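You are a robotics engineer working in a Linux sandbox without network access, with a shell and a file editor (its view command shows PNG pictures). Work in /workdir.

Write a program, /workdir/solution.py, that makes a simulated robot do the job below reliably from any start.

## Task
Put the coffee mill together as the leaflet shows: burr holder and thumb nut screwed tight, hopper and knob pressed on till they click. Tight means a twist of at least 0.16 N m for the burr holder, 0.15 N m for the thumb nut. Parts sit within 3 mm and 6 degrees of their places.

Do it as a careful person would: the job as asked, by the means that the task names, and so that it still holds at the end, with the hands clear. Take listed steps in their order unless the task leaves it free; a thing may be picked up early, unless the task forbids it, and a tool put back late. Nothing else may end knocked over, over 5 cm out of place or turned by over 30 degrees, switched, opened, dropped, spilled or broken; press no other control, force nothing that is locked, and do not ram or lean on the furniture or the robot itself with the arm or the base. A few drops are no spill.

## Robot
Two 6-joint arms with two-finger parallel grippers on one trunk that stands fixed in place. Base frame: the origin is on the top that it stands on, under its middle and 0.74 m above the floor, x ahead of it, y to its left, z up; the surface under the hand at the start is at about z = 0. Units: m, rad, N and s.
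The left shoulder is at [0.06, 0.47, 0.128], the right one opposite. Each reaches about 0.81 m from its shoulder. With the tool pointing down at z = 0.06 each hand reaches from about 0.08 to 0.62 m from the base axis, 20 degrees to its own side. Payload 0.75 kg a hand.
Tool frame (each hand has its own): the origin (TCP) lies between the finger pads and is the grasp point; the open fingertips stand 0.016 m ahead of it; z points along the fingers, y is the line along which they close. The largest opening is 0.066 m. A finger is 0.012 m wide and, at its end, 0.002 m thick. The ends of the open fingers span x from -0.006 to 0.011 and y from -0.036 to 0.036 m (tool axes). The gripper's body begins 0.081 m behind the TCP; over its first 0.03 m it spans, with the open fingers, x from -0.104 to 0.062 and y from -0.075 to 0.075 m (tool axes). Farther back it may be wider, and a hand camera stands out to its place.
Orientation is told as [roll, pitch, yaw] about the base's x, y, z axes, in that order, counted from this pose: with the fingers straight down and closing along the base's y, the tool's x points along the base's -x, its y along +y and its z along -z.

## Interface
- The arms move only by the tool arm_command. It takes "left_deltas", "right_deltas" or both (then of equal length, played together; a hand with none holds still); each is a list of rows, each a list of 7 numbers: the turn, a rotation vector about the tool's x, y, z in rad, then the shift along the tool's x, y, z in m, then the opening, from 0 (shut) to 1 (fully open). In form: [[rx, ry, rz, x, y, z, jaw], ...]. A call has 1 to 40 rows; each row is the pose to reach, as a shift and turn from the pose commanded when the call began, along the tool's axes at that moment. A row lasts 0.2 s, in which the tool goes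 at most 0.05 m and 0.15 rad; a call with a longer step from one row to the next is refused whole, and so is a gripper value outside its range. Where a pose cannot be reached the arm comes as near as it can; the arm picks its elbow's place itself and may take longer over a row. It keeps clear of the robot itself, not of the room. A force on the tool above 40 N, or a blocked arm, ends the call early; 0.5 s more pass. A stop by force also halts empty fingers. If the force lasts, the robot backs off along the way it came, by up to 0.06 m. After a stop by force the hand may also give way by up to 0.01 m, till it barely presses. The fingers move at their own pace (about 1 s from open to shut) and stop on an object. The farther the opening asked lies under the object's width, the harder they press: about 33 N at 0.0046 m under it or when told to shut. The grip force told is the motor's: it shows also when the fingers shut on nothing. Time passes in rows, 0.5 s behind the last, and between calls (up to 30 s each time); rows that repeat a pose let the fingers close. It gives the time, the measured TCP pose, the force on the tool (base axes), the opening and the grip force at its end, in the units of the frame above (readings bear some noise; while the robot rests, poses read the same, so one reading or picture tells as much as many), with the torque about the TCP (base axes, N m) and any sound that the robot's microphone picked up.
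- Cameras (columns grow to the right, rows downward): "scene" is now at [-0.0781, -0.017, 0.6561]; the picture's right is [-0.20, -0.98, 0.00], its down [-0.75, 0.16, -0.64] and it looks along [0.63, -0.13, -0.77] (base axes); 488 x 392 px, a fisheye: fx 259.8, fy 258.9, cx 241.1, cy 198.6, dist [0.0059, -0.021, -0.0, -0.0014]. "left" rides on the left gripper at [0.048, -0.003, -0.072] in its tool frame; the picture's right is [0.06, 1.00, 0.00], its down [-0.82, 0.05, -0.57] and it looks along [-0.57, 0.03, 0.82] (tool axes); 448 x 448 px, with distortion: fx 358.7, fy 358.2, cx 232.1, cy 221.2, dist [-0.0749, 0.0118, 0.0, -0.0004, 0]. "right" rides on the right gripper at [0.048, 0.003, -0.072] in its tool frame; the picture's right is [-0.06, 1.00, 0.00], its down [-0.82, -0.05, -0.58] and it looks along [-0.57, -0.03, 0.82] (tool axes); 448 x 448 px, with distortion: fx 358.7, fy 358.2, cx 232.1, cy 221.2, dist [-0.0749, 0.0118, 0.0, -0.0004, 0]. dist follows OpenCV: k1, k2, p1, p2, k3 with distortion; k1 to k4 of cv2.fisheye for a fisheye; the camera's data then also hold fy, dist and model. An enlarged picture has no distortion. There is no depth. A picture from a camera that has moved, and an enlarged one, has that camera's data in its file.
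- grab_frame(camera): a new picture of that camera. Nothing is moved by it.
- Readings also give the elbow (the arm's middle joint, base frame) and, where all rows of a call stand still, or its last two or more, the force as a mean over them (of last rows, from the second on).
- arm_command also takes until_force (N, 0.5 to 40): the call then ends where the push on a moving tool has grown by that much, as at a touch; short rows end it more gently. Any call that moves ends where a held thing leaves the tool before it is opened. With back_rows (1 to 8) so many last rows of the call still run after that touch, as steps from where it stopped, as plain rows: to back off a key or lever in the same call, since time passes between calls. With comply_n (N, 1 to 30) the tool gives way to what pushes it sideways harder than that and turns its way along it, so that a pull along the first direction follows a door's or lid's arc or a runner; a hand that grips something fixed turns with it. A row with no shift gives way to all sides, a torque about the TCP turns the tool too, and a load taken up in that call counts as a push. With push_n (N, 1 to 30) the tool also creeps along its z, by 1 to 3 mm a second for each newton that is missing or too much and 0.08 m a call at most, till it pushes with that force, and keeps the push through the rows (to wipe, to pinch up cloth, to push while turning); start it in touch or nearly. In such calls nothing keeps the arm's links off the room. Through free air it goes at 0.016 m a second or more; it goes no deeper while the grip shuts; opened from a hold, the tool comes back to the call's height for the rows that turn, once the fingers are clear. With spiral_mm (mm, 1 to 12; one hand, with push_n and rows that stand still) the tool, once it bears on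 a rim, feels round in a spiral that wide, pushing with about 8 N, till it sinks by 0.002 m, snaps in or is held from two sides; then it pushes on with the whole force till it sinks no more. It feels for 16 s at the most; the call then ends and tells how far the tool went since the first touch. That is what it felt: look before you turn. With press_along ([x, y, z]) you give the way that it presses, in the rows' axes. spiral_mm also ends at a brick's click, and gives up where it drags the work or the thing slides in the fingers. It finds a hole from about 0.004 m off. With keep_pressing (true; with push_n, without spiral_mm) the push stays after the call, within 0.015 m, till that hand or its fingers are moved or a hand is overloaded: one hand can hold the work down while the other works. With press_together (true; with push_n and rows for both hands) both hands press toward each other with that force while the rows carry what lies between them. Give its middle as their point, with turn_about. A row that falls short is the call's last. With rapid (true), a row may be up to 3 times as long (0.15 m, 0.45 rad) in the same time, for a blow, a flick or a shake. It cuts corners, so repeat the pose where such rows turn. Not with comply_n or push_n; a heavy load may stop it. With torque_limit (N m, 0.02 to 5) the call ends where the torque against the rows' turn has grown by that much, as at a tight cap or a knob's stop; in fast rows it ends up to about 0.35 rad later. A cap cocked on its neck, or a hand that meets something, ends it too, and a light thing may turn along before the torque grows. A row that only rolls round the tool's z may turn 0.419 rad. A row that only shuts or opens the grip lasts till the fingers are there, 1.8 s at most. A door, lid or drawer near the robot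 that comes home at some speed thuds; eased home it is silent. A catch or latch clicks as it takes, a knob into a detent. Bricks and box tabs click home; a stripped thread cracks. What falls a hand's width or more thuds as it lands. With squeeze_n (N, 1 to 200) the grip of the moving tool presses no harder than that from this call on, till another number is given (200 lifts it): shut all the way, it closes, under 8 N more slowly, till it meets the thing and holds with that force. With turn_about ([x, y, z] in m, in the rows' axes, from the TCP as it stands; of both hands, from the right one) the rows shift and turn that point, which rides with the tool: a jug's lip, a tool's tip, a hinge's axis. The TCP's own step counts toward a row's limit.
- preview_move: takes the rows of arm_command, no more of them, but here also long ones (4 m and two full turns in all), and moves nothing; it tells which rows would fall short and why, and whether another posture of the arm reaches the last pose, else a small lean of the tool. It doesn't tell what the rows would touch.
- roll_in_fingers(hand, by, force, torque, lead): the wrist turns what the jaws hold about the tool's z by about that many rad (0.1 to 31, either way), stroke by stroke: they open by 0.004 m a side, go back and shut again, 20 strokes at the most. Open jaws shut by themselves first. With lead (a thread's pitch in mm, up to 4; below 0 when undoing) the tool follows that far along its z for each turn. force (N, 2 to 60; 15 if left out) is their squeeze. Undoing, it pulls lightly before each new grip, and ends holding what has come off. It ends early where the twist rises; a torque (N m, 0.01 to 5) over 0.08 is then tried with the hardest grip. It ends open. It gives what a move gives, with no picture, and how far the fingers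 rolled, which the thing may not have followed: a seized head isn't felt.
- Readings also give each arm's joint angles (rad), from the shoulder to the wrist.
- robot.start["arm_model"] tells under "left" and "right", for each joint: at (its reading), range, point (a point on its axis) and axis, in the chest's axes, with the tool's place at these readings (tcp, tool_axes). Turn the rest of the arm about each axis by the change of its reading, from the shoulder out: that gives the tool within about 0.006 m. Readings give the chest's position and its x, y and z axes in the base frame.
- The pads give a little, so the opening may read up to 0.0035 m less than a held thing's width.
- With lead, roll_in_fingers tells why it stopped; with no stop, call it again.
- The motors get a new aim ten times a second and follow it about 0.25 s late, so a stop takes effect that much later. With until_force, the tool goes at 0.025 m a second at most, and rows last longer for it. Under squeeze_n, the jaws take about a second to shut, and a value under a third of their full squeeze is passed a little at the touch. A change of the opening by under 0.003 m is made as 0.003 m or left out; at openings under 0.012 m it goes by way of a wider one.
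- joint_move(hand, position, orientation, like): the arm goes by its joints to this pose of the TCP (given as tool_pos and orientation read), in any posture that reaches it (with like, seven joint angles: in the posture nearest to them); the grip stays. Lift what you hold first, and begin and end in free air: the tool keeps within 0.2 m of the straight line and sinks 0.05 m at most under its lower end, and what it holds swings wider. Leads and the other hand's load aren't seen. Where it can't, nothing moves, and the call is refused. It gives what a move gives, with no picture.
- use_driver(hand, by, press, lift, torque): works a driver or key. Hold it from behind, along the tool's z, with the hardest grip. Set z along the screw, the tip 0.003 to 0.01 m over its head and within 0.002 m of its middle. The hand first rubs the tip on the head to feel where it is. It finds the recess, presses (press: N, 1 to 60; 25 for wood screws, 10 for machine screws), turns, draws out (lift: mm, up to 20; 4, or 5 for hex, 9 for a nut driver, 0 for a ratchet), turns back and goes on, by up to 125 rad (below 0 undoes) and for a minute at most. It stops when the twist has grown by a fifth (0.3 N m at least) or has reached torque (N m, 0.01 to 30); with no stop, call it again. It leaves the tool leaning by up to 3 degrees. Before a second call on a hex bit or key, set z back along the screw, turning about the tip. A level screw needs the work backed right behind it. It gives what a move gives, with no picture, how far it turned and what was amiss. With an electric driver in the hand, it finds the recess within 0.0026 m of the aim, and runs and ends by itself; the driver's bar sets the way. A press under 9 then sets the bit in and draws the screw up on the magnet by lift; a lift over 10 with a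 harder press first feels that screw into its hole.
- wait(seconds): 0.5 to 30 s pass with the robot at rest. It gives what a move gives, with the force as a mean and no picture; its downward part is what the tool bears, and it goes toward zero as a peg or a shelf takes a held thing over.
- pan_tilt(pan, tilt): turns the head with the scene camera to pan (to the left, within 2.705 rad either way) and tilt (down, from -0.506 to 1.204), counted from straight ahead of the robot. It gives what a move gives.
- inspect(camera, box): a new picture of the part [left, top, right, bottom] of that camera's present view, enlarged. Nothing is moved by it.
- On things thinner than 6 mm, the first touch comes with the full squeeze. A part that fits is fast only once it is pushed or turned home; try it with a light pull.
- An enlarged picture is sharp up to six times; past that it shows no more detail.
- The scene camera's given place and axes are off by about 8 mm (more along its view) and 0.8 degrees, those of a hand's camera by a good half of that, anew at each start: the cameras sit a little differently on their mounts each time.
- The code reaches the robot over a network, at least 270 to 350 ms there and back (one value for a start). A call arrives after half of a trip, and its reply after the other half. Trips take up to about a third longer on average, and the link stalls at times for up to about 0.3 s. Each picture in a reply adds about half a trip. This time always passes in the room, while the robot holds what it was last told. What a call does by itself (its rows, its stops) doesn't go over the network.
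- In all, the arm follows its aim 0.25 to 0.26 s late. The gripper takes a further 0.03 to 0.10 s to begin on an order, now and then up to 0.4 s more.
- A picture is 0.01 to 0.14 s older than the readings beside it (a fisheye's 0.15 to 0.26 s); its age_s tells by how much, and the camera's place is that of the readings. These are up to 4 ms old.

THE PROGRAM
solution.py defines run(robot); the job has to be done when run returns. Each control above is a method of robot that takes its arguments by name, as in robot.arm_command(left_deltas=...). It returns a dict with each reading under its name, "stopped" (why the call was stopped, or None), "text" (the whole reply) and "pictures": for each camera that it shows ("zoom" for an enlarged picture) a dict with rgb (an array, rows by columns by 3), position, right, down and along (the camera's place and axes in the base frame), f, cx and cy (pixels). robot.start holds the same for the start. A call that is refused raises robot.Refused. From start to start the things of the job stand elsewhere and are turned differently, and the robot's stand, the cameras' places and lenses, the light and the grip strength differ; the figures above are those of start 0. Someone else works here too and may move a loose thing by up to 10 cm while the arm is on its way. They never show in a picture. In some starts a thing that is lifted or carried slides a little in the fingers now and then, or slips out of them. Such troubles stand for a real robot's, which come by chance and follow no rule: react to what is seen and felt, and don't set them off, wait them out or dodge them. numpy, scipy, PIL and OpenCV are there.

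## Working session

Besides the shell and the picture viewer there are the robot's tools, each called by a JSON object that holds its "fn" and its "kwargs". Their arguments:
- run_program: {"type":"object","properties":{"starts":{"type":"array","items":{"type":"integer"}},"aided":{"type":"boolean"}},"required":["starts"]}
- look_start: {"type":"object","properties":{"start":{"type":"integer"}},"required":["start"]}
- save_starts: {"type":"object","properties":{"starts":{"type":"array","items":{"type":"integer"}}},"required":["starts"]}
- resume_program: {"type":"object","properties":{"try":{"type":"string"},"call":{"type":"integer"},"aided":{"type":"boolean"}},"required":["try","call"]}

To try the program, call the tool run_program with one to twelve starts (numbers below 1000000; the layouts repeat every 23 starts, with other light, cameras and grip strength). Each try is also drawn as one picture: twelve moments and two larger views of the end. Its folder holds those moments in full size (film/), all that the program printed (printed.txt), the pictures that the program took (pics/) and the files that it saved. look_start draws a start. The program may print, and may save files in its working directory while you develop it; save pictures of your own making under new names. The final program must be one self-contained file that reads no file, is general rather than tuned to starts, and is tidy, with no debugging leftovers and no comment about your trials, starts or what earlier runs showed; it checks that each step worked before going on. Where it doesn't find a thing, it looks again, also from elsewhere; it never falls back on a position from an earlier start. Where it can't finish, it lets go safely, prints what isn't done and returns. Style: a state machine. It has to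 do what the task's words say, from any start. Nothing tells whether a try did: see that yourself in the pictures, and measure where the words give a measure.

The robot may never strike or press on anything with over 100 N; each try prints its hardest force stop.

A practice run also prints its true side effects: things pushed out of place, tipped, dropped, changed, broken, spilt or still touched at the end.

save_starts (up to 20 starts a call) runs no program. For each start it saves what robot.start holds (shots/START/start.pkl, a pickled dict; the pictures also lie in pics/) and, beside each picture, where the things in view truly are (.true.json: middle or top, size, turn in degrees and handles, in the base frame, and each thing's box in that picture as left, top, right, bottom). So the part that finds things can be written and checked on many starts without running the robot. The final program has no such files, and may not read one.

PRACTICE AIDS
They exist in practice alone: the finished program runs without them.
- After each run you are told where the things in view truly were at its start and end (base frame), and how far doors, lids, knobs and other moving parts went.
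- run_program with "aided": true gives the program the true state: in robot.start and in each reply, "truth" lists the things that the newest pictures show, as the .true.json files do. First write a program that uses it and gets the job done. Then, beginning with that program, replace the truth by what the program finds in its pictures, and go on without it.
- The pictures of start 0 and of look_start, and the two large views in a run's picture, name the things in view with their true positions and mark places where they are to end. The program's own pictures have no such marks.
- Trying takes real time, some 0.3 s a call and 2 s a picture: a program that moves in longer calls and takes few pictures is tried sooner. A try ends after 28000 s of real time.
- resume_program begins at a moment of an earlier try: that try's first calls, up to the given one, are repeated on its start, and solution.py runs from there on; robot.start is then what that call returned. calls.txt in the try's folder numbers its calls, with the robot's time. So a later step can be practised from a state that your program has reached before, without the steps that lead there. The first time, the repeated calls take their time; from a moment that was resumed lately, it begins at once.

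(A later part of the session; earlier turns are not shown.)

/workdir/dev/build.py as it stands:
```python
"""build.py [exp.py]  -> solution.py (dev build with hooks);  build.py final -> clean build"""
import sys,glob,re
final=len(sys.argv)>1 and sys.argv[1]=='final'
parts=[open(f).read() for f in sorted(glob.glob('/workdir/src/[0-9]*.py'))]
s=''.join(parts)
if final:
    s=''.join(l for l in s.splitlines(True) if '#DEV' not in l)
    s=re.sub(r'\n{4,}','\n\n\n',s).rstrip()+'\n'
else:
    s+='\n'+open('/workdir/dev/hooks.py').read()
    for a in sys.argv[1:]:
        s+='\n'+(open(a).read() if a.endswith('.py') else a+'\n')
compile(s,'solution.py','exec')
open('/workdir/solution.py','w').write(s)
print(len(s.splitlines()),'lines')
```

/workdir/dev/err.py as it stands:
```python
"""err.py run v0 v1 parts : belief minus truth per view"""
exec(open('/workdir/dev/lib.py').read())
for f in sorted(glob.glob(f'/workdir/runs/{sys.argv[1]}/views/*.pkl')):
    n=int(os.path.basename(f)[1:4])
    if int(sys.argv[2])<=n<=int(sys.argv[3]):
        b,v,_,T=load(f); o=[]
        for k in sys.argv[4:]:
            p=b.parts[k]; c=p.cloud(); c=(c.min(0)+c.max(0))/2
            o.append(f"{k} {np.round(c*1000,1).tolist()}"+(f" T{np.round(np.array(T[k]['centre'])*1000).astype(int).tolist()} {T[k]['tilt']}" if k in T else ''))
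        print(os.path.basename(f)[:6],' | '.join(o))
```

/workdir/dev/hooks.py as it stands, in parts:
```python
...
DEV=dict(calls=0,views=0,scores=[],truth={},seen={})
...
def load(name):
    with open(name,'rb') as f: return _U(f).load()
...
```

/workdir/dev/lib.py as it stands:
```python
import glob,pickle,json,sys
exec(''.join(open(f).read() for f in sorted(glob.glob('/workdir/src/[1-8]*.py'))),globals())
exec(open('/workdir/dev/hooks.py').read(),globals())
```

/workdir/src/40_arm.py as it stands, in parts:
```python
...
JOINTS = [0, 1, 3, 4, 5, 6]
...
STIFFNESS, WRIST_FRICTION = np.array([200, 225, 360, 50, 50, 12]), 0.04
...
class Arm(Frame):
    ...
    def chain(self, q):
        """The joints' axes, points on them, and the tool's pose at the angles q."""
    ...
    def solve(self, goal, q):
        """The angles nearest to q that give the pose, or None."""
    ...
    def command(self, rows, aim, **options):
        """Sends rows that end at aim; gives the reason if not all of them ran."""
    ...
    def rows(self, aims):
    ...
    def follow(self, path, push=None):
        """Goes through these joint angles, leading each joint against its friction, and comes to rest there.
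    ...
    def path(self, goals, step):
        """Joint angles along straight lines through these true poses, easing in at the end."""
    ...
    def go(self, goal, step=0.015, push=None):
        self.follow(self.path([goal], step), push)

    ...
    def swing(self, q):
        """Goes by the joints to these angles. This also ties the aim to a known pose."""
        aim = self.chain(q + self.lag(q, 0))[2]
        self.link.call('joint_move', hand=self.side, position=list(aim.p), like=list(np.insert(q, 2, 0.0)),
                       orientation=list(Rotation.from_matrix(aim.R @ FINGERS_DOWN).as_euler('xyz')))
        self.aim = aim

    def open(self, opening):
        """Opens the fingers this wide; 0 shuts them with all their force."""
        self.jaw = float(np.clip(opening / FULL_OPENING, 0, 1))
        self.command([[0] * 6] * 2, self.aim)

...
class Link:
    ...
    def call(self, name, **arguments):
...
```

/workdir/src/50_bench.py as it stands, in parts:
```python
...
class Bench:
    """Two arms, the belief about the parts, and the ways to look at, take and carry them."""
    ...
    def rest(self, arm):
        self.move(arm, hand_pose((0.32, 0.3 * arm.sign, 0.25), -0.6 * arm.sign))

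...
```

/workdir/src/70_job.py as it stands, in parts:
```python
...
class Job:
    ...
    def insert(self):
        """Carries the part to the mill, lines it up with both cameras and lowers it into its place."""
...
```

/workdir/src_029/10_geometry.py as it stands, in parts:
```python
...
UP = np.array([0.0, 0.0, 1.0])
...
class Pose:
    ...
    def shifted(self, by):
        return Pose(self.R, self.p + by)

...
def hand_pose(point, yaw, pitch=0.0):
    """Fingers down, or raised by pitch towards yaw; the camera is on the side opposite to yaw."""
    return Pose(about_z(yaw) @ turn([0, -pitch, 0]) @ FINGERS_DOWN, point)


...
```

```bash
cd /workdir; python3 dev/err.py 030_start37 60 70 spindle holder | tail -8; cat > dev/t_fol.py <<'E'
import pickle,glob,numpy as np,sys
np.set_printoptions(precision=1,suppress=True,linewidth=220)
def recs(d):
    o=[]
    with open(d+'/follow.pkl','rb') as f:
        while True:
            try: o.append(pickle.load(f))
            except EOFError: return o
if __name__=='__main__':
    R=recs(glob.glob(f'/workdir/runs/{sys.argv[1]}')[0])
    for r in R:
        if int(sys.argv[2])<=r['call']<=int(sys.argv[3]):
            g=r['path'][-1]; print(r['call'],r['side'][0],len(r['path']),r['push'],'want',(g-r['q0'])*1e3,'err',(r['q']-g)*1e3,'lag',r['lag']*1e3)
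E
python3 dev/t_fol.py 030_start36 286 360
```

```text
v063_l spindle [154.9, 8.1, 132.2] T[154, 12, 132] 1 | holder [154.8, 7.8, 73.5] T[154, 13, 74] 0
v064_r spindle [154.9, 7.9, 132.1] T[154, 12, 132] 1 | holder [154.8, 7.9, 73.5] T[154, 13, 74] 0
v065_l spindle [154.8, 8.0, 126.5] T[154, 12, 126] 1 | holder [154.8, 7.9, 73.5] T[154, 13, 74] 0
v066_l spindle [154.4, 8.2, 121.3] T[154, 11, 120] 1 | holder [154.8, 7.5, 73.5] T[154, 13, 74] 0
v067_l spindle [154.4, 8.3, 118.8] T[154, 11, 118] 1 | holder [154.8, 7.7, 73.5] T[154, 13, 74] 0
v068_l spindle [154.5, 9.5, 118.6] T[154, 13, 118] 0 | holder [154.8, 7.8, 73.5] T[154, 13, 74] 0
v069_r spindle [154.3, 8.4, 120.5] T[154, 13, 118] 0 | holder [154.9, 8.1, 73.5] T[154, 13, 74] 0
v070_l spindle [154.8, 8.4, 117.5] T[154, 13, 118] 0 | holder [154.9, 8.2, 73.5] T[154, 13, 74] 0
287 r 2 None want [  3.5  16.3  12.5  -5.5 -21.4   5.8] err [ 1.3 -3.6  0.4 -1.1  3.8 -0.4] lag [ 5.3 -7.6  0.7 -0.8 -0.7 11.2]
288 r 1 None want [-1.2  3.1  0.9  1.  -4.9  0.4] err [-3.4  1.6  3.3 -1.3 -2.1 -4.9] lag [-3.8 -5.1  0.4 -0.4 -3.4  0.4]
289 r 1 None want [ 3.4 -1.9 -2.7  1.3  1.6  4.9] err [ 2.3 -1.8  4.6 -0.9 -1.6  2.8] lag [  4.4 -47.2  -8.1   0.1   3.2  11.2]
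290 r 1 None want [-2.3  1.6 -4.1  0.8  1.2 -2.8] err [-2.  -2.1 -5.9 -0.4  7.1 -8.6] lag [ -1.4  -6.2 -11.3   0.7   4.3 -10.3]
293 r 1 None want [ 0.1  4.3  2.4  3.4 -4.2 10.5] err [ 0.3 -2.4  2.3 -3.  -4.1 -1. ] lag [ 1.4 -4.8 -1.9  1.  -1.9  9.2]
294 r 1 None want [-0.2  2.1 -1.5  3.   3.5  1. ] err [-0.3  2.9 -1.9  2.8  2.2  0.3] lag [ 1.4 -3.1 -7.2  3.1  0.5  9.9]
295 r 1 None want [ 0.3 -3.2  2.5 -2.9 -2.7 -0.3] err [ 0.6 -3.   5.9  1.7 -3.8 -0.9] lag [  1.4 -45.9  -3.5   0.1  -0.2   1.8]
296 r 1 None want [-0.6  2.8 -5.5 -1.7  3.4  1. ] err [ 0.3  1.2  2.9  2.7  0.4 -0. ] lag [ 1.4 -5.1 -6.7 -1.   1.1  9.7]
299 r 1 None want [  0.3  -0.2  -5.1  -3.2   2.1 -20.1] err [ 0.4  0.7  2.7 -3.7 -2.1 -3.2] lag [  1.4 -24.9  -7.9  -2.9   0.9  -6.1]
300 r 1 None want [-0.4 -1.  -2.   3.6  1.5  3.2] err [ 0.4 -1.   7.  -3.  -7.2  4. ] lag [  1.4 -43.8  -9.8   1.2   1.7   9.7]
301 r 1 None want [-0.4  0.8 -6.5  3.   6.8 -4. ] err [ 0.4 -1.7 -3.1  4.1  4.1 -6.3] lag [  1.4  -6.  -14.    3.3   4.   -3.9]
302 r 1 None want [-0.4  1.4  3.9 -4.2 -4.7  6.3] err [-0.3 -0.3 -2.4  4.   3.1 -3. ] lag [ 1.4 -4.8 -7.6 -0.4  2.4  6.9]
305 r 1 None want [ 0.   2.1 -0.2 -3.6 -0.3 10.6] err [-0.1 -2.5 -2.8 -2.9  0.6  2.4] lag [ 1.4 -4.6 -8.9 -3.1  1.3  9. ]
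306 r 1 None want [ 0.1  2.1  3.5  2.9 -1.3 -2.4] err [  2.    6.2 -12.1  -3.3   8.5   0.4] lag [ 1.4 -2.8 -6.   0.4  1.3  0.3]
307 r 1 None want [-1.9 -6.5 12.7  3.3 -9.1 -0.4] err [ -0.1   5.3 -11.8   3.7   5.7  -0.7] lag [  0.  -43.1  -1.8   2.7  -2.8   3.7]
308 r 1 None want [ 0.1 -5.5 12.3 -3.7 -6.1  0.7] err [-0.2  4.5 -2.2  3.7 -2.9 -0.7] lag [  1.4 -46.8   2.4  -1.1  -6.7   7.3]
311 r 1 None want [ 0.5 -0.9 -5.5 -3.9  8.8  8.9] err [-0.4 -4.9  0.4 -2.3 -2.8  3.1] lag [  1.4 -50.  -11.8  -3.7   1.1   7.8]
312 r 1 None want [ 0.4  4.4  0.8  2.3  1.8 -3.1] err [ 0.7 -4.  18.1 -4.3 -5.3 -3.5] lag [ 1.4 -7.1  4.   0.1  3.1  0. ]
313 r 1 None want [ -0.7   3.4 -16.8   4.2   4.2   3.5] err [-1.5  1.2  2.1  2.7  2.3  0.9] lag [  0.1  -4.3 -12.    3.1   6.8   5.6]
314 r 1 None want [ 1.5 -1.6 -1.4 -2.7 -2.9 -0.9] err [-0.1  1.1 -3.9 -2.1 -3.5 -0.4] lag [  2.8 -46.5 -13.5  -2.1  -4.7   2.5]
317 r 1 None want [0.2 0.7 0.3 2.  5.1 9.3] err [ 1.6 -0.   3.5 -2.1  1.7  0.5] lag [ 2.  -5.1 -5.5  1.2  5.2  5. ]
318 r 1 None want [-1.6 -0.4 -2.6  2.1 -2.5 -0.5] err [ 0.1  0.2  2.2  4.2 -2.8  0.9] lag [  1.1 -26.2 -10.7   2.7  -2.2   3.7]
319 r 1 None want [-0.2 -0.5 -1.5 -4.2  2.2 -0.9] err [ 0.7  0.3 -0.8  2.5 -2.   1.2] lag [  1.9 -26.2 -12.3  -0.6   4.    2.8]
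320 r 1 None want [-0.7 -0.6  1.4 -2.5  1.5 -1.2] err [ 0.5  0.6  2.4 -2.1  3.   1.5] lag [  1.  -26.2  -0.2  -2.4   5.4   1.9]
323 r 1 None want [ 0.1  1.2 -5.7  1.9  1.1  3.6] err [-1.1  0.   2.  -1.5 -0.6 -4.6] lag [  1.8  -5.1 -11.7  -0.2   3.3   4.6]
324 r 1 None want [ 1.1 -0.3 -1.4  1.5  0.1  4.6] err [-0.5 -1.4 -4.5 -2.3  0.5  2.7] lag [  2.9 -26.2 -13.1   0.8   1.7   7.8]
325 r 1 None want [ 0.5  1.   5.4  2.3 -1.3 -2.8] err [-0.1 -0.1 11.6  3.5 -8.6 -0.8] lag [ 1.9 -5.1 -1.9  2.4 -0.3  0.9]
326 r 1 None want [  0.1  -0.4 -10.5  -3.5   7.6   0.8] err [ 0.   0.1  9.3  3.2 -4.1 -0.7] lag [  1.9 -26.2  -9.9  -0.9   3.8   5.9]
329 r 2 0 want [  0.   10.2 -64.5  -0.   54.3  -0.1] err [-0.3  3.4 -2.3  1.3  2.2 -1. ] lag [  1.9  -5.  -14.1  -1.6   6.6   3.9]
333 r 1 None want [  2.5  -6.8  44.6  -8.5 -41.4   4.1] err [ 1.  -3.9  2.4  2.2  1.  -0.9] lag [  3.2 -47.4  -6.1  -3.1   3.9   6.4]
334 r 1 None want [-1.   3.  -0.5 -2.2 -2.7  0.9] err [ 2.2 -1.7  0.6 -6.2  3.1  4.1] lag [  0.7  -5.  -11.   -4.7   3.3   7. ]
335 r 1 None want [-2.2  1.3  0.3  6.2 -3.9 -4.1] err [-1.4 -2.5  0.6  2.9 -1.4 -1.2] lag [ -0.9  -3.9 -11.   -0.    1.1   1.4]
336 r 1 None want [ 1.4  2.1  0.2 -2.9  0.7  1.2] err [ 0.7 -2.3  7.7  1.7 -1.6  1. ] lag [  2.5  -2.1 -11.   -1.3   6.6   4.1]
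339 r 1 None want [-1.8  1.2 -5.5 -0.6  0.1  0.6] err [ 2.1 -0.3  3.4  0.4  2.1 -2.4] lag [  0.2  -0.5 -14.1  -1.9   4.9   2.8]
340 r 1 None want [-2.1  0.1 -3.  -0.4 -2.4  2.4] err [ 0.9  1.  -1.2  1.1  1.7  1.5] lag [ -1.3 -22.5 -16.5  -2.    2.1   3.4]
341 r 1 None want [-1.  -1.4  1.9 -1.1 -2.3 -1.5] err [-1.7 -1.2 -2.9  1.4  3.8  0.8] lag [ -2.  -44.7  -7.8  -2.    0.9   2.2]
342 r 1 None want [ 1.6  0.8  3.6 -1.4 -4.5 -0.8] err [-1.4  2.9  2.5  0.7 -1.3  1.3] lag [ 2.  -0.3 -5.8 -3.  -1.7  1.7]
345 r 1 None want [ 1.5 -2.4 -3.4 -0.7  2.4 -0.8] err [-1.6  1.   5.8  1.  -5.4 -4.2] lag [  2.9 -43.9 -15.6  -3.5   7.7   0.8]
346 r 1 None want [ 1.6 -1.2 -5.3 -1.   4.9  4.2] err [ 0.  -2.2  0.2  1.   3.7 -2.8] lag [  4.1 -44.5 -19.7  -4.2  11.5   3. ]
347 r 1 None want [-0.   1.8  0.7 -1.  -4.5  2.8] err [ 3.7  5.4 -1.  -5.7  0.7  3.2] lag [ 1.6 -2.3 -7.5 -4.9 -0.8  4.3]
348 r 1 None want [-3.7 -5.9  1.9  5.7 -1.5 -3.2] err [ 3.4  3.7  1.3 -5.  -3.4  3. ] lag [ -0.8 -42.9  -6.9  -1.5  -1.3   2.9]
351 r 1 None want [-4.  -2.3 -4.7  5.8  6.  -3.2] err [-1.  -5.3 -5.9  0.7  4.1 -1.3] lag [ -3.2 -45.6 -19.8   1.4   8.9   1.6]
352 r 1 None want [ 1.   4.7  7.3 -0.7 -5.3  1.4] err [-0.2 -3.5 -4.8  0.7  1.8  1.5] lag [ 4.1 -6.1 -7.8 -0.9  1.1  2.3]
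353 r 1 None want [ 0.2  3.2  5.4 -0.7 -2.3 -1.5] err [-0.2  4.6 -5.4  0.8  5.7 -0.3] lag [ 0.8 -3.7 -4.4 -1.4 -0.1  1.8]
356 r 2 0 want [ -0.3  -7.1  28.6   0.  -24.4 -20.3] err [ 0.3  4.2 -1.5 -0.3  0.8 -3.2] lag [  0.8 -41.8  -0.6  -0.5  -4.1   1.9]
358 r 6 None want [  -1.2  -11.5  134.3    1.8 -126.5    6.8] err [ 0.8  3.7 -0.2 -3.4 -0.9  0.8] lag [ -2.5 -41.9  -0.6   0.9  -4.1   1.9]
359 r 1 None want [-0.7 -5.1  3.5  3.3 -2.8 -0.6] err [-3.2  3.8  2.5  4.9 -2.5 -3.4] lag [ -3.1 -44.4  -0.4   3.3  -3.5   1.6]
360 r 1 None want [ 3.2 -4.  -2.1 -4.9  2.   3.4] err [ 1.9 -3.3  3.3 -1.2 -1.2 -3.3] lag [  4.2 -47.1 -15.6  -2.    6.1   1.6]
```

```bash
cd /workdir; cat > dev/t_fol2.py <<'E'
exec(open('/workdir/dev/lib.py').read())
sys.path.insert(0,'dev'); from t_fol import recs
np.set_printoptions(precision=1,suppress=True,linewidth=220,formatter={'float':lambda x:f'{x:5.1f}'})
d=glob.glob(f'/workdir/runs/{sys.argv[1]}')[0]; b=load(sorted(glob.glob(d+'/views/v001*'))[0])[0]
for r in recs(d):
    if int(sys.argv[2])<=r['call']<=int(sys.argv[3]):
        arm=b.arms[r['side']=='right']; s=r['side']; g=r['path'][-1]; y=r['reply']
        ax,pv,pose=arm.chain(r['q']); F=np.array(y.get(s+'_mean force',y[s+'_wrist_force'])); T=np.array(y[s+'_wrist_torque'])
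        tau=np.cross(ax,pose.p-pv)@F+ax@T
        told=np.array(y[s+'_joint angles'])[JOINTS]
        print(r['call'],'aim-q',(g+r['mid']-r['q'])*1e3,'tau/K',-tau/STIFFNESS*1e3,'q-told',(r['q']-told)*1e3,'moved',(r['q']-r['q0'])*1e3)
E
python3 dev/t_fol2.py 030_start36 293 327; grep -A22 -e '--- 306 ' runs/030_start36/replies.txt | grep -v left | cut -c1-200
```

```text
293 aim-q [  1.1 -23.0  -6.8   3.6   3.2   2.5] tau/K [  1.7   1.9   2.1   2.5   9.5  -4.2] q-told [  0.4  -1.5   2.6  -0.1  -2.2   0.4] moved [  0.3   1.9   4.7   0.3  -8.3   9.5]
294 aim-q [  1.7 -27.4  -3.4  -1.2  -1.7   1.6] tau/K [  1.4  -4.7  -3.9   2.1 -11.8  -1.9] q-told [ -0.2  -0.5  -0.8   0.7   1.5  -1.4] moved [ -0.6   4.9  -3.4   5.8   5.7   1.2]
295 aim-q [  0.8 -22.5 -10.6  -1.0   3.6   2.8] tau/K [ -0.2  -0.6   0.5  -0.5   3.2   1.9] q-told [ -0.3  -0.7   3.6  -0.6  -1.0  -0.6] moved [  0.9  -6.2   8.4  -1.2  -6.6  -1.2]
296 aim-q [  1.1 -25.7  -9.6  -2.7   0.7   1.8] tau/K [ -1.0  -5.0  -2.7  -2.1  -4.7  -0.0] q-told [ -0.5  -2.7   3.0   0.5  -1.2   0.3] moved [ -0.2   4.0  -2.6   1.0   3.8   0.9]
299 aim-q [  1.0 -25.6 -10.5   2.8   3.1   5.0] tau/K [ -1.5  -0.6   1.5  -2.3  10.5  -2.2] q-told [  0.2  -0.2   0.7  -1.4   0.8   1.1] moved [  0.7   0.5  -2.4  -6.9   0.0 -23.2]
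300 aim-q [  1.0 -23.9 -15.7   3.4   8.9  -1.1] tau/K [  0.1  -2.1   0.5   0.6   9.8   3.2] q-told [  0.2  -0.2   0.6  -0.8   2.1  -0.7] moved [  0.0  -2.0   5.0   0.6  -5.7   7.2]
301 aim-q [  1.0 -22.8  -7.7  -2.7  -0.3   7.8] tau/K [ -0.6  -6.6  -5.7  -1.2 -19.9  -1.9] q-told [  0.1  -1.2   1.0   1.3   1.0  -0.1] moved [ -0.1  -0.9  -9.7   7.1  10.8 -10.4]
302 aim-q [  1.7 -23.7  -7.3  -4.0  -0.8   6.6] tau/K [ -0.7  -6.1  -5.4  -2.0 -18.8  -3.6] q-told [ -0.5  -2.0   2.5   1.1  -0.7  -0.8] moved [ -0.7   1.2   1.5  -0.2  -1.6   3.3]
305 aim-q [  1.5 -21.4  -6.1   1.6   0.7   2.3] tau/K [  0.1   2.2   3.3   0.4  15.6   1.0] q-told [  0.4  -2.4   3.5  -0.5  -2.4   0.2] moved [ -0.1  -0.4  -3.0  -6.6   0.3  13.0]
306 aim-q [ -0.6 -29.2   3.2   2.9  -7.2   3.4] tau/K [ -0.3  -3.5  -2.8  -0.7 -10.1  -1.7] q-told [  1.5  -1.0   1.9  -0.9  -0.1   0.2] moved [  2.1   8.4  -8.6  -0.4   7.2  -2.0]
307 aim-q [  1.5 -30.4   5.0  -2.9  -6.5   4.3] tau/K [  1.2   0.8   2.8   1.8  14.6  -1.4] q-told [ -0.5  -0.3   2.8   1.1   1.4  -0.8] moved [ -2.0  -1.2   0.9   6.9  -3.4  -1.1]
308 aim-q [  1.6 -31.4  -2.5  -4.2   0.1   4.3] tau/K [  2.2   2.8   3.7   4.8  16.5   1.8] q-told [ -0.7  -1.3   1.9   1.1  -0.6  -0.8] moved [ -0.2  -1.0  10.1   0.0  -9.1   0.0]
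311 aim-q [  1.9 -23.6  -4.3   0.5   1.0   0.8] tau/K [ -0.7   1.3   3.1  -0.7  16.0  -0.6] q-told [ -0.6  -2.2   1.8  -0.2  -1.7   0.2] moved [  0.1  -5.9  -5.1  -6.3   6.0  12.0]
312 aim-q [  0.7 -22.8 -22.1   3.3   4.5   6.3] tau/K [  0.7  -6.4  -4.0   0.9 -10.9  -0.8] q-told [  0.5  -1.8   1.6  -2.2  -0.2  -0.5] moved [  1.1   0.4  18.8  -2.0  -3.5  -6.6]
313 aim-q [  2.9 -26.6  -8.2  -2.2  -1.2   3.1] tau/K [  0.9  -3.6  -2.5   1.7  -7.8  -1.7] q-told [ -0.7  -0.1   0.9  -0.3  -0.8  -0.0] moved [ -2.2   4.7 -14.7   6.9   6.4   4.4]
314 aim-q [  2.1 -27.0  -2.9   1.7   3.8   4.1] tau/K [  1.5   1.5   2.8   2.8  15.8   3.3] q-told [ -0.3  -0.5   0.6  -0.1  -2.2  -1.4] moved [  1.4  -0.4  -5.3  -4.8  -6.4  -1.4]
317 aim-q [  0.4 -26.2  -9.0   2.4  -0.3   3.3] tau/K [  0.5  -2.1  -0.1  -0.1   3.9   1.0] q-told [ -0.6  -1.8   1.4  -0.2  -0.3  -0.6] moved [  1.8   0.7   3.8  -0.1   6.9   9.9]
318 aim-q [  1.8 -26.5  -7.7  -3.1   3.7   2.8] tau/K [ -1.6   4.2   5.3  -2.6  23.9  -1.5] q-told [  0.0  -0.0   1.0   1.0  -0.7  -0.2] moved [ -1.4  -0.2  -0.4   6.2  -5.4   0.4]
319 aim-q [  1.2 -26.6  -5.4  -2.9   3.9   2.4] tau/K [  1.1   3.0   4.4   1.7  20.4  -1.4] q-told [  0.6  -0.2   1.7  -0.6  -1.5   0.1] moved [  0.6  -0.2  -2.3  -1.6   0.2   0.3]
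320 aim-q [  1.4 -26.8  -8.4   0.8  -0.4   1.8] tau/K [ -0.8   0.9   1.8  -1.4   9.3  -1.5] q-told [  0.3  -0.3   0.5  -0.2  -0.9   0.4] moved [ -0.2  -0.0   3.8  -4.6   4.5   0.2]
323 aim-q [  2.8 -26.3  -8.8   1.0   2.2   7.3] tau/K [ -0.6  -4.3  -2.0  -1.1  -2.6   1.7] q-told [ -0.6  -1.0   0.8   0.1  -0.5  -0.6] moved [ -0.9   1.2  -3.7   0.4   0.5  -1.0]
324 aim-q [  2.2 -24.9  -3.0   2.3   1.3   1.6] tau/K [  0.7   1.9   3.9   2.2  19.7   1.2] q-told [  0.0  -2.7   2.8  -0.6  -1.9  -1.3] moved [  0.6  -1.7  -6.0  -0.8   0.6   7.3]
325 aim-q [  2.1 -26.1 -17.5  -2.7  10.3   4.2] tau/K [ -0.7   1.3   4.3  -0.8  25.5  -0.7] q-told [  0.3  -1.9   0.8   0.1  -0.7   0.2] moved [  0.3   0.9  17.0   5.8  -9.8  -3.5]
326 aim-q [  1.9 -26.3 -17.3  -3.6   7.9   4.3] tau/K [  0.9  -2.2  -0.8   1.0   0.5   0.8] q-told [  0.5  -0.1   1.6  -0.2  -1.2   0.2] moved [  0.1  -0.2  -1.3  -0.4   3.5   0.1]
--- 306 arm_command {'right_deltas': 4}
t: 629.6
right_tool_pos: [0.1621, 0.0047, 0.211]
right_orientation: [-0.005, -0.025, -0.005]
right_wrist_force: [-0.7, -2.5, -2.1]
right_wrist_torque: [0.01, -0.01, -0.02]
right_grip_width: 0.0568
right_gripper_force: 32.8
right_joint angles: [1.368, 0.468, 0.0, 0.963, -0.024, 1.71, 1.37]
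right_elbow: [0.098, -0.286, 0.3691]
right joints allow a turn about the tool's z of: [1.571, -4.363]
chest position: [0.0002, 0.0001, 0.128]
chest axes: [[1.0, 0.0, 0.0], [0.0, 1.0, 0.0], [0.0, 0.0, 1.0]]
head pan, tilt: [-0.202, 1.0]
--- 307 arm_command {'right_deltas': 4}
```

```bash
cd /workdir; cat > dev/t_fol3.py <<'E'
import sys; sys.path.insert(0,'dev')
from t_fol import *
np.set_printoptions(formatter={'float':lambda x:f'{x:5.1f}'})
for d in sorted(glob.glob('/workdir/runs/'+sys.argv[1]+'*')):
    R=recs(d)
    for side in ('left','right'):
        S=[r for r in R if r['side']==side and r['push'] is None and r['q'][4]>1 and np.hypot(r['reply'][side+'_tool_pos'][0]-.16,r['reply'][side+'_tool_pos'][1])<0.03]
        if len(S)<20: continue
        x=np.array([(r['lag']-(r['q']-r['path'][-1])) for r in S])*1e3; mv=np.array([r['q']-r['q0'] for r in S])*1e3; h=np.array([r['heading'] for r in S])
        o=''
        for j in range(6):
            for s in (-1,1):
                k=(h[:,j]==s)&(s*mv[:,j]>3); o+=f"{np.median(x[k,j]) if k.any() else 0:5.0f}±{x[k,j].std() if k.any() else 0:3.1f}"
            o+=' |'
        small=np.array([len(r['path'])==1 for r in S]); e=np.array([r['q']-r['path'][-1] for r in S])*1e3
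        print(d[-2:],side[0],len(S),o,'rms small',np.sqrt((e[small]**2).mean(0)))
E
python3 dev/t_fol3.py 030 2>/dev/null
```

```text
26 l 69    -0±1.5    2±1.0 |  -42±2.4   -8±2.7 |  -10±4.0   -0±4.4 |   -2±2.0    0±1.5 |   -1±3.2   -0±2.3 |   -1±2.3    3±2.3 | rms small [  1.1   3.0   4.0   1.7   2.9   2.7]
26 r 81    -2±1.0    1±0.9 |  -42±3.0   -2±3.0 |  -20±2.8   -6±4.0 |   -2±1.9   -3±1.9 |    0±2.7    3±2.3 |   -2±2.0    3±2.2 | rms small [  1.0   1.9   3.3   2.3   3.0   2.3]
27 l 66    -2±1.1    1±0.8 |  -41±3.4   -5±2.1 |  -13±2.8   -0±4.9 |    1±0.9    0±1.4 |   -2±3.6    1±3.1 |   -3±2.9    3±2.0 | rms small [  0.9   2.3   3.6   1.5   3.4   2.4]
27 r 63    -3±0.7    3±1.5 |  -48±2.8   -9±2.6 |   -8±4.2    5±4.8 |    1±1.4    0±1.3 |   -5±3.2    1±3.1 |   -4±2.8   -0±3.4 | rms small [  1.2   2.7   4.0   2.4   3.3   2.7]
29 r 104    -2±1.2    2±1.7 |  -45±2.7   -9±2.6 |   -8±3.7    3±3.9 |    1±1.3    0±1.5 |   -4±3.0   -1±3.1 |   -2±2.4    1±2.8 | rms small [  1.8   2.6   3.8   2.5   3.0   2.7]
31 l 63    -3±0.6    2±1.4 |  -44±2.2   -5±2.6 |  -10±4.3    1±3.9 |   -1±1.6    2±1.2 |   -3±2.8   -0±2.9 |    0±1.5    1±1.9 | rms small [  0.9   2.5   2.7   1.3   2.5   2.2]
31 r 50    -0±0.0    4±1.9 |  -42±2.4   -3±2.3 |  -16±3.0   -5±2.9 |   -0±1.5   -1±1.2 |    0±2.6    4±2.1 |    1±2.1    2±2.1 | rms small [  1.4   2.4   3.4   1.8   2.7   2.5]
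34 l 67    -2±1.4    2±0.9 |  -42±2.7   -6±1.5 |  -11±2.6   -1±3.0 |   -0±1.0    2±1.6 |   -1±2.7   -0±2.5 |   -2±2.0    3±1.9 | rms small [  1.0   1.5   3.2   1.5   3.2   2.2]
34 r 52    -2±1.4    4±1.5 |  -49±1.9  -12±3.1 |   -4±3.7    3±3.5 |   -0±1.5   -2±1.5 |   -5±2.9   -5±2.6 |   -1±2.6    2±2.5 | rms small [  1.6   2.5   3.4   2.2   2.9   1.8]
35 l 65    -3±0.9    3±0.6 |  -44±2.2   -4±2.3 |  -13±2.5   -0±3.5 |   -0±1.2    1±1.5 |   -1±3.2   -0±0.8 |   -2±2.4    1±1.9 | rms small [  0.8   2.5   3.1   1.7   2.6   2.3]
35 r 60    -1±0.9    2±1.1 |  -44±2.5   -4±2.4 |  -11±3.0   -2±3.4 |    1±2.0   -1±2.1 |    1±2.4    1±2.3 |   -4±2.2    4±1.9 | rms small [  1.3   1.9   3.3   2.6   2.3   1.9]
36 l 87    -3±1.9    2±1.4 |  -41±4.0   -6±2.4 |  -12±4.0   -0±6.0 |   -1±1.0    2±1.9 |   -3±3.3    3±3.2 |   -3±2.5    2±2.7 | rms small [  1.2   2.8   4.0   1.3   3.6   2.6]
36 r 92    -1±1.3    2±1.9 |  -44±2.3   -7±2.5 |  -11±4.8   -2±5.8 |   -0±1.5   -1±1.6 |   -0±3.5    0±3.7 |    1±4.3    5±3.4 | rms small [  1.6   2.7   5.5   2.7   3.9   3.0]
37 l 72    -3±1.3    3±1.2 |  -43±3.0   -4±3.0 |  -14±4.2    2±5.0 |   -0±0.9    0±1.3 |   -3±3.7    2±3.4 |   -2±1.8    2±2.2 | rms small [  1.0   2.8   4.3   1.2   3.6   2.6]
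37 r 53    -6±1.5   -1±2.3 |  -45±1.9   -3±2.4 |  -17±4.0   -2±4.0 |    4±2.4    4±1.6 |    0±2.9    3±1.9 |   -3±2.5   -0±3.2 | rms small [  1.5   2.8   4.0   2.6   2.9   2.3]
38 l 68    -2±1.0    2±1.4 |  -41±2.2   -7±2.2 |  -12±3.6   -0±3.2 |    0±1.4    1±2.1 |   -3±2.9   -1±3.0 |   -2±2.9    2±2.0 | rms small [  1.4   2.3   3.4   1.9   3.2   2.5]
38 r 57    -1±1.1   -1±0.7 |  -43±1.9   -4±3.5 |  -15±3.4   -3±3.1 |    2±1.8    2±1.7 |    3±2.2   -1±2.2 |   -1±2.3    2±2.4 | rms small [  1.0   1.8   3.8   2.7   2.7   2.4]
39 l 78    -1±1.4    2±0.5 |  -45±2.6   -6±2.2 |  -13±3.0    2±3.4 |   -1±2.5    2±2.1 |   -4±3.1    1±3.2 |   -1±1.9    1±2.4 | rms small [  1.1   2.2   3.0   1.5   2.9   2.6]
39 r 61    -1±1.2    1±1.2 |  -44±1.2   -6±2.5 |  -11±2.7   -3±2.4 |    4±2.1    3±2.2 |   -1±2.2   -0±3.7 |   -2±3.1    1±1.9 | rms small [  1.1   1.8   3.6   2.6   3.2   2.3]
40 l 80    -1±1.2    2±1.3 |  -42±3.7   -9±3.8 |  -11±5.6    3±7.0 |    1±1.1    3±1.2 |   -5±4.1    3±5.4 |    0±2.1    3±1.6 | rms small [  1.2   3.1   6.3   1.6   4.3   2.4]
40 r 56    -4±0.9    1±1.7 |  -42±2.1   -7±1.8 |  -13±4.9    1±4.8 |    1±0.8    2±2.1 |   -7±3.9    1±3.6 |    2±2.2    5±3.4 | rms small [  1.3   2.7   5.1   2.2   3.4   1.8]
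45 l 22    -1±0.6    5±1.5 |  -43±1.8   -4±2.7 |  -12±2.3   -2±4.5 |    0±0.0    1±1.3 |    0±3.1   -2±1.1 |   -3±1.4   -2±1.9 | rms small [  1.3   2.5   4.1   1.5   4.9   1.9]
45 r 96    -3±0.9    2±1.4 |  -45±2.6   -4±2.8 |  -10±3.6   -3±3.9 |   -1±1.6   -1±1.3 |   -0±3.0    0±3.4 |   -2±2.6    2±1.8 | rms small [  1.0   2.1   3.4   2.1   3.0   2.7]
```

```bash
cd /workdir; cat > dev/x_arm.py <<'E'
def run(robot):
    DEV['robot']=robot
    b=Bench(robot); arm=b.arms[1]
    for a in b.arms: a.swing(a.q)
    b.rest(b.arms[0]); arm.go(hand_pose((0.16,0,0.2),0.0),0.03)
    fmt=lambda v:' '.join(f'{x:6.1f}' for x in v)
    def cmd(tag,aims):
        arm.command(arm.rows(aims),aims[-1]); qa=arm.solve(arm.aim,arm.q)
        print(tag,f"{arm.link.reply['t']:6.1f}",'p',fmt((arm.read.p-p0)*1e3),'| q',fmt((arm.q-q0)*1e3),'| aim-q',fmt((qa-arm.q)*1e3))
    p0,q0,a0=arm.read.p,arm.q.copy(),arm.aim
    for i in range(8): cmd('zero',[a0]*2)
    for i in range(6):
        cmd('up  ',[a0.shifted(0.02*UP)]*3); cmd('down',[a0.shifted(-0.02*UP)]*3)
    for i in range(14): cmd('step',[a0.shifted((-0.02-0.0005*i)*UP)]*2)
    qa=arm.solve(a0,q0)
    for i in range(5):
        cmd('mid ',[a0]*3)
        cmd('sh+ ',[arm.chain(qa+[0,0.018,0,0,0,0])[2]]*3)
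    for i in range(5):
        arm.swing(q0); print('swing',fmt((arm.read.p-p0)*1e3),'| q',fmt((arm.q-q0)*1e3))
    for i in range(4):
        arm.link.call('wait',seconds=2); print('wait',fmt((arm.read.p-p0)*1e3),'| q',fmt((arm.q-q0)*1e3))
E
python3 dev/build.py dev/x_arm.py
```

```text
1862 lines
```

{"fn": "run_program", "kwargs": {"starts": [36], "aided": true}}

```text
start 36: the program ran to its end; ended at 83 s after 57 calls; force stops 0; side effects: none; picture: runs/031_start36/film.png
truly, at the start (base frame, m): coffee mill jar middle [0.334, -0.035, 0.036], turned 61.0 degrees; mill spindle middle [0.402, -0.262, 0.045], turned 74.0 degrees; ring burr middle [0.392, 0.243, 0.015], turned 120.0 degrees; mill crank middle [0.304, -0.287, 0.017], turned -102.0 degrees; burr holder middle [0.304, 0.16, 0.019], turned 90.0 degrees; mill hopper middle [0.374, -0.348, 0.029], turned 74.0 degrees; thumb nut middle [0.394, 0.156, 0.013], turned 90.0 degrees; crank knob middle [0.302, 0.25, 0.021], turned 90.0 degrees; leaflet middle [0.596, 0.053, 0.133], turned -88.0 degrees; dish tray middle [0.347, 0.201, 0.006], turned -90.0 degrees; dish tray middle [0.345, -0.298, 0.006], turned -106.0 degrees; checked tea towel middle [0.309, 0.594, 0.021], its own corners [[0.298, 0.599, 0.001], [0.382, 0.661, 0.001], [0.266, 0.684, 0.001], [0.289, 0.428, 0.001]], 29% lying open
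truly, at the end (base frame, m): coffee mill jar middle [0.334, -0.035, 0.036], turned 61.0 degrees; mill spindle middle [0.402, -0.262, 0.045], turned 74.0 degrees; ring burr middle [0.392, 0.243, 0.015], turned 120.0 degrees; mill crank middle [0.304, -0.287, 0.017], turned -102.0 degrees; burr holder middle [0.304, 0.16, 0.019], turned 90.0 degrees; thumb nut middle [0.394, 0.156, 0.013], turned 90.0 degrees; crank knob middle [0.302, 0.25, 0.021], turned 90.0 degrees; dish tray middle [0.347, 0.201, 0.006], turned -90.0 degrees; checked tea towel middle [0.309, 0.594, 0.021], its own corners [[0.298, 0.599, 0.001], [0.382, 0.661, 0.001], [0.266, 0.684, 0.001], [0.289, 0.428, 0.001]], 29% lying open; leaflet middle [0.596, 0.053, 0.133], turned -88.0 degrees; dish tray middle [0.345, -0.298, 0.006], turned -106.0 degrees
 -4.8    4.9
step   48.6 p   -0.2   -0.9  -19.9 | q   -0.3  -14.3   89.4    0.7  -83.1    0.5 | aim-q    1.7  -20.5   -0.4   -2.0   -5.7    4.7
step   49.8 p   -0.2   -0.6  -21.0 | q   -0.2  -13.2   91.2    0.7  -86.0    0.7 | aim-q    1.6  -21.7   -0.5   -2.0   -4.5    4.5
step   51.0 p   -0.3   -0.7  -21.2 | q    0.0  -13.6   92.6    0.7  -87.0    0.8 | aim-q    1.4  -21.3   -0.2   -2.0   -5.2    4.4
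step   52.2 p   -0.5   -0.7  -22.2 | q    0.4  -13.8   96.2    0.7  -90.4    1.2 | aim-q    1.0  -21.2   -2.0   -2.0   -3.5    4.0
mid    53.6 p   -0.6   -2.5    2.8 | q   -0.1  -12.6   10.8    0.6   -1.2    0.9 | aim-q    1.5  -14.6  -17.5   -2.0    0.4    4.4
sh+    55.0 p   -0.7   -2.2    1.8 | q    0.2  -11.8   12.9    0.6   -4.0    1.2 | aim-q    1.2    2.6  -19.5   -2.0    3.2    4.0
mid    56.4 p   -0.3   -1.5    4.9 | q   -0.7  -10.7    0.7    1.5    3.1    0.5 | aim-q    2.1  -16.6   -7.4   -2.8   -3.9    4.8
sh+    57.9 p   -0.4   -0.6    2.5 | q    0.3   -4.5   -1.1    0.6    2.7    1.4 | aim-q    1.1   -4.7   -5.5   -2.0   -3.5    3.9
mid    59.3 p   -0.3   -0.2    0.9 | q    0.3   -3.3    2.3    0.6   -1.9    1.3 | aim-q    1.1  -23.9   -9.0   -2.0    1.1    4.0
sh+    60.7 p   -0.6   -0.1    0.7 | q    0.9   -3.3    2.9    0.6   -2.6    2.0 | aim-q    0.5   -6.0   -9.5   -2.0    1.8    3.3
mid    62.2 p   -0.5   -0.1    1.3 | q    0.7   -2.9    0.4    0.6   -0.4    1.8 | aim-q    0.7  -24.3   -7.0   -2.0   -0.4    3.5
sh+    63.6 p   -0.5    0.3    1.1 | q    1.5   -3.4    1.7   -0.9   -3.7    2.4 | aim-q   -0.1   -5.9   -8.4   -0.4    2.9    2.9
mid    65.0 p   -0.5    0.2    1.0 | q    1.5   -3.8    2.8   -0.9   -4.3    2.4 | aim-q   -0.1  -23.4   -9.5   -0.4    3.5    2.9
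sh+    66.4 p   -0.5    0.2    0.9 | q    1.5   -3.9    3.2   -0.9   -4.6    0.4 | aim-q   -0.1   -5.4   -9.9   -0.4    3.8    4.9
swing   -0.6    0.0    0.9 | q    1.8   -3.1    2.0   -1.3   -2.2    2.7
swing   -0.6    0.1    1.2 | q    1.8   -2.6    0.1   -1.3   -0.9    0.7
swing   -0.6    0.1    1.3 | q    1.6   -4.2    2.5   -0.9   -3.5    0.6
swing   -0.5    0.1    1.2 | q    1.4   -4.2    2.7   -0.9   -3.8    0.4
swing   -0.5    0.1    1.4 | q    1.4   -4.1    1.9   -0.9   -3.1    0.4
wait   -0.6    0.2    1.7 | q    1.7   -3.7    0.2   -0.9   -1.8    0.6
wait   -0.5    0.3    2.2 | q    1.5   -3.0   -2.6   -0.9    0.3    0.4
wait   -0.5    0.3    2.4 | q    1.3   -4.6   -0.7   -0.5   -2.0    0.3
wait   -0.6    0.3    2.5 | q    1.5   -4.6   -0.9   -0.5   -1.7    0.5
```

```bash
cd /workdir; head -34 runs/031_start36/printed.txt
```

```text
zero    9.9 p    0.1   -0.1    0.0 | q   -0.3   -1.2    1.9    0.2   -1.7   -0.3 | aim-q    1.7  -26.1   -8.5   -1.5    0.9    5.6
zero   11.2 p    0.2   -0.2    0.0 | q   -0.6   -1.5    2.4    0.2   -1.9    1.4 | aim-q    2.0  -25.7   -9.1   -1.5    1.1    3.9
zero   12.3 p    0.3   -0.2    0.1 | q   -0.8   -1.4    1.9    0.2   -1.5    1.2 | aim-q    2.2  -25.8   -8.5   -1.5    0.7    4.1
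zero   13.5 p    0.3   -0.2    0.1 | q   -0.8   -1.4    1.9    0.2   -1.5    1.2 | aim-q    2.2  -25.8   -8.5   -1.5    0.7    4.1
zero   14.7 p    0.4   -0.3    0.2 | q   -1.0   -1.7    2.0    0.2   -1.3    1.0 | aim-q    2.4  -25.5   -8.7   -1.5    0.5    4.3
zero   15.9 p    0.4   -0.3    0.2 | q   -1.0   -1.7    2.0    0.2   -1.3    1.0 | aim-q    2.4  -25.5   -8.7   -1.5    0.5    4.3
zero   17.1 p    0.4   -0.3    0.3 | q   -1.0   -1.6    1.6    0.2   -1.0    1.0 | aim-q    2.4  -25.6   -8.3   -1.5    0.2    4.3
zero   18.3 p    0.5   -0.3    0.3 | q   -1.2   -1.6    1.5    0.2   -0.9    0.8 | aim-q    2.6  -25.7   -8.1   -1.5    0.1    4.5
up     19.7 p    0.3   -1.5   25.4 | q   -1.3   -1.1  -83.5    0.2   74.5    0.9 | aim-q    2.7  -12.1  -13.0   -1.5    0.6    4.5
down   21.1 p    0.4   -0.2  -21.1 | q   -1.4   -1.0   72.1    1.1  -66.7    0.5 | aim-q    2.8  -33.1   -1.0   -2.4   -5.0    4.7
up     22.6 p    0.1   -1.4   24.1 | q   -0.9   -1.9  -77.9    0.2   69.6    2.3 | aim-q    2.3  -11.3  -18.6   -1.5    5.5    3.1
down   24.0 p   -2.0   -0.6  -21.6 | q    3.7   -1.5   74.5    0.3  -64.8    4.5 | aim-q   -2.3  -32.6   -3.4   -1.6   -6.9    0.7
up     25.4 p   -2.4   -2.3   18.5 | q    3.9   -2.9  -57.4    0.0   60.3    5.0 | aim-q   -2.5  -10.3  -39.1   -1.3   14.8    0.3
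down   26.8 p   -3.5   -1.4  -24.5 | q    6.3   -3.4   87.3    0.7  -72.5    6.1 | aim-q   -4.9  -30.7  -16.2   -2.0    0.8   -0.8
up     28.2 p   -2.3   -1.2   22.7 | q    4.3   -2.5  -72.2   -0.3   66.4    6.4 | aim-q   -2.9  -10.7  -24.4   -1.0    8.6   -1.0
down   29.6 p   -1.0   -0.5  -20.1 | q    1.4   -3.4   72.5    1.1  -64.8    2.2 | aim-q    0.0  -30.7   -1.4   -2.4   -6.9    3.0
up     31.0 p   -1.3   -2.8   23.9 | q    1.2   -3.0  -75.5    0.7   75.5    3.4 | aim-q    0.2  -10.2  -21.1   -2.0   -0.5    1.9
down   32.4 p   -1.1   -4.3  -25.8 | q   -0.0  -10.3  102.7    0.9  -77.9    0.7 | aim-q    1.4  -23.8  -31.6   -2.3    6.2    4.5
up     33.8 p   -0.6   -3.4   24.9 | q   -0.3  -10.9  -66.0    0.2   66.8    1.9 | aim-q    1.7   -2.3  -30.5   -1.5    8.3    3.5
down   35.2 p   -0.4   -2.5  -18.1 | q   -0.7  -10.7   77.6    1.1  -62.6   -0.9 | aim-q    2.1  -23.3   -6.5   -2.4   -9.1    6.1
step   36.4 p   -0.3   -2.7  -18.1 | q   -1.0  -11.4   78.8    1.1  -63.0   -1.2 | aim-q    2.4  -22.6   -7.7   -2.4   -8.7    6.4
step   37.6 p   -0.3   -2.4  -18.3 | q   -1.1  -11.8   80.1    1.5  -65.9   -0.2 | aim-q    2.5  -22.3   -7.2   -2.8   -7.6    5.4
step   38.8 p   -0.2   -2.0  -18.4 | q   -1.2  -11.0   79.0    1.7  -66.6   -0.3 | aim-q    2.6  -23.3   -4.3   -3.1   -8.5    5.5
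step   40.0 p   -0.2   -2.1  -18.4 | q   -1.2  -11.4   79.6    1.7  -66.9   -0.4 | aim-q    2.6  -23.0   -3.1   -3.1  -10.0    5.6
step   41.2 p   -0.2   -2.0  -18.3 | q   -1.2  -11.0   78.7    1.7  -66.3   -0.3 | aim-q    2.6  -23.5   -0.4   -3.1  -12.3    5.5
step   42.5 p   -0.2   -1.7  -18.4 | q   -0.6  -13.3   82.7    0.6  -72.4   -0.7 | aim-q    2.0  -21.2   -2.6   -2.0   -7.9    6.0
step   43.7 p   -0.2   -1.7  -18.5 | q   -0.6  -13.3   83.1    0.6  -72.7   -0.7 | aim-q    2.0  -21.3   -1.2   -2.0   -9.3    6.0
step   44.9 p   -0.2   -1.4  -18.5 | q   -0.6  -13.7   83.7    1.1  -74.9   -0.8 | aim-q    2.1  -20.9   -0.0   -2.4   -8.8    6.0
step   46.1 p   -0.3   -0.9  -18.6 | q    0.0  -13.6   83.8    0.5  -77.3    0.9 | aim-q    1.4  -21.1    1.6   -1.8   -8.1    4.4
step   47.3 p   -0.1   -0.9  -19.7 | q   -0.5  -14.2   88.5    0.7  -82.4    0.3 | aim-q    1.9  -20.5   -1.4   -2.0   -4.8    4.9
step   48.6 p   -0.2   -0.9  -19.9 | q   -0.3  -14.3   89.4    0.7  -83.1    0.5 | aim-q    1.7  -20.5   -0.4   -2.0   -5.7    4.7
step   49.8 p   -0.2   -0.6  -21.0 | q   -0.2  -13.2   91.2    0.7  -86.0    0.7 | aim-q    1.6  -21.7   -0.5   -2.0   -4.5    4.5
step   51.0 p   -0.3   -0.7  -21.2 | q    0.0  -13.6   92.6    0.7  -87.0    0.8 | aim-q    1.4  -21.3   -0.2   -2.0   -5.2    4.4
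step   52.2 p   -0.5   -0.7  -22.2 | q    0.4  -13.8   96.2    0.7  -90.4    1.2 | aim-q    1.0  -21.2   -2.0   -2.0   -3.5    4.0
```

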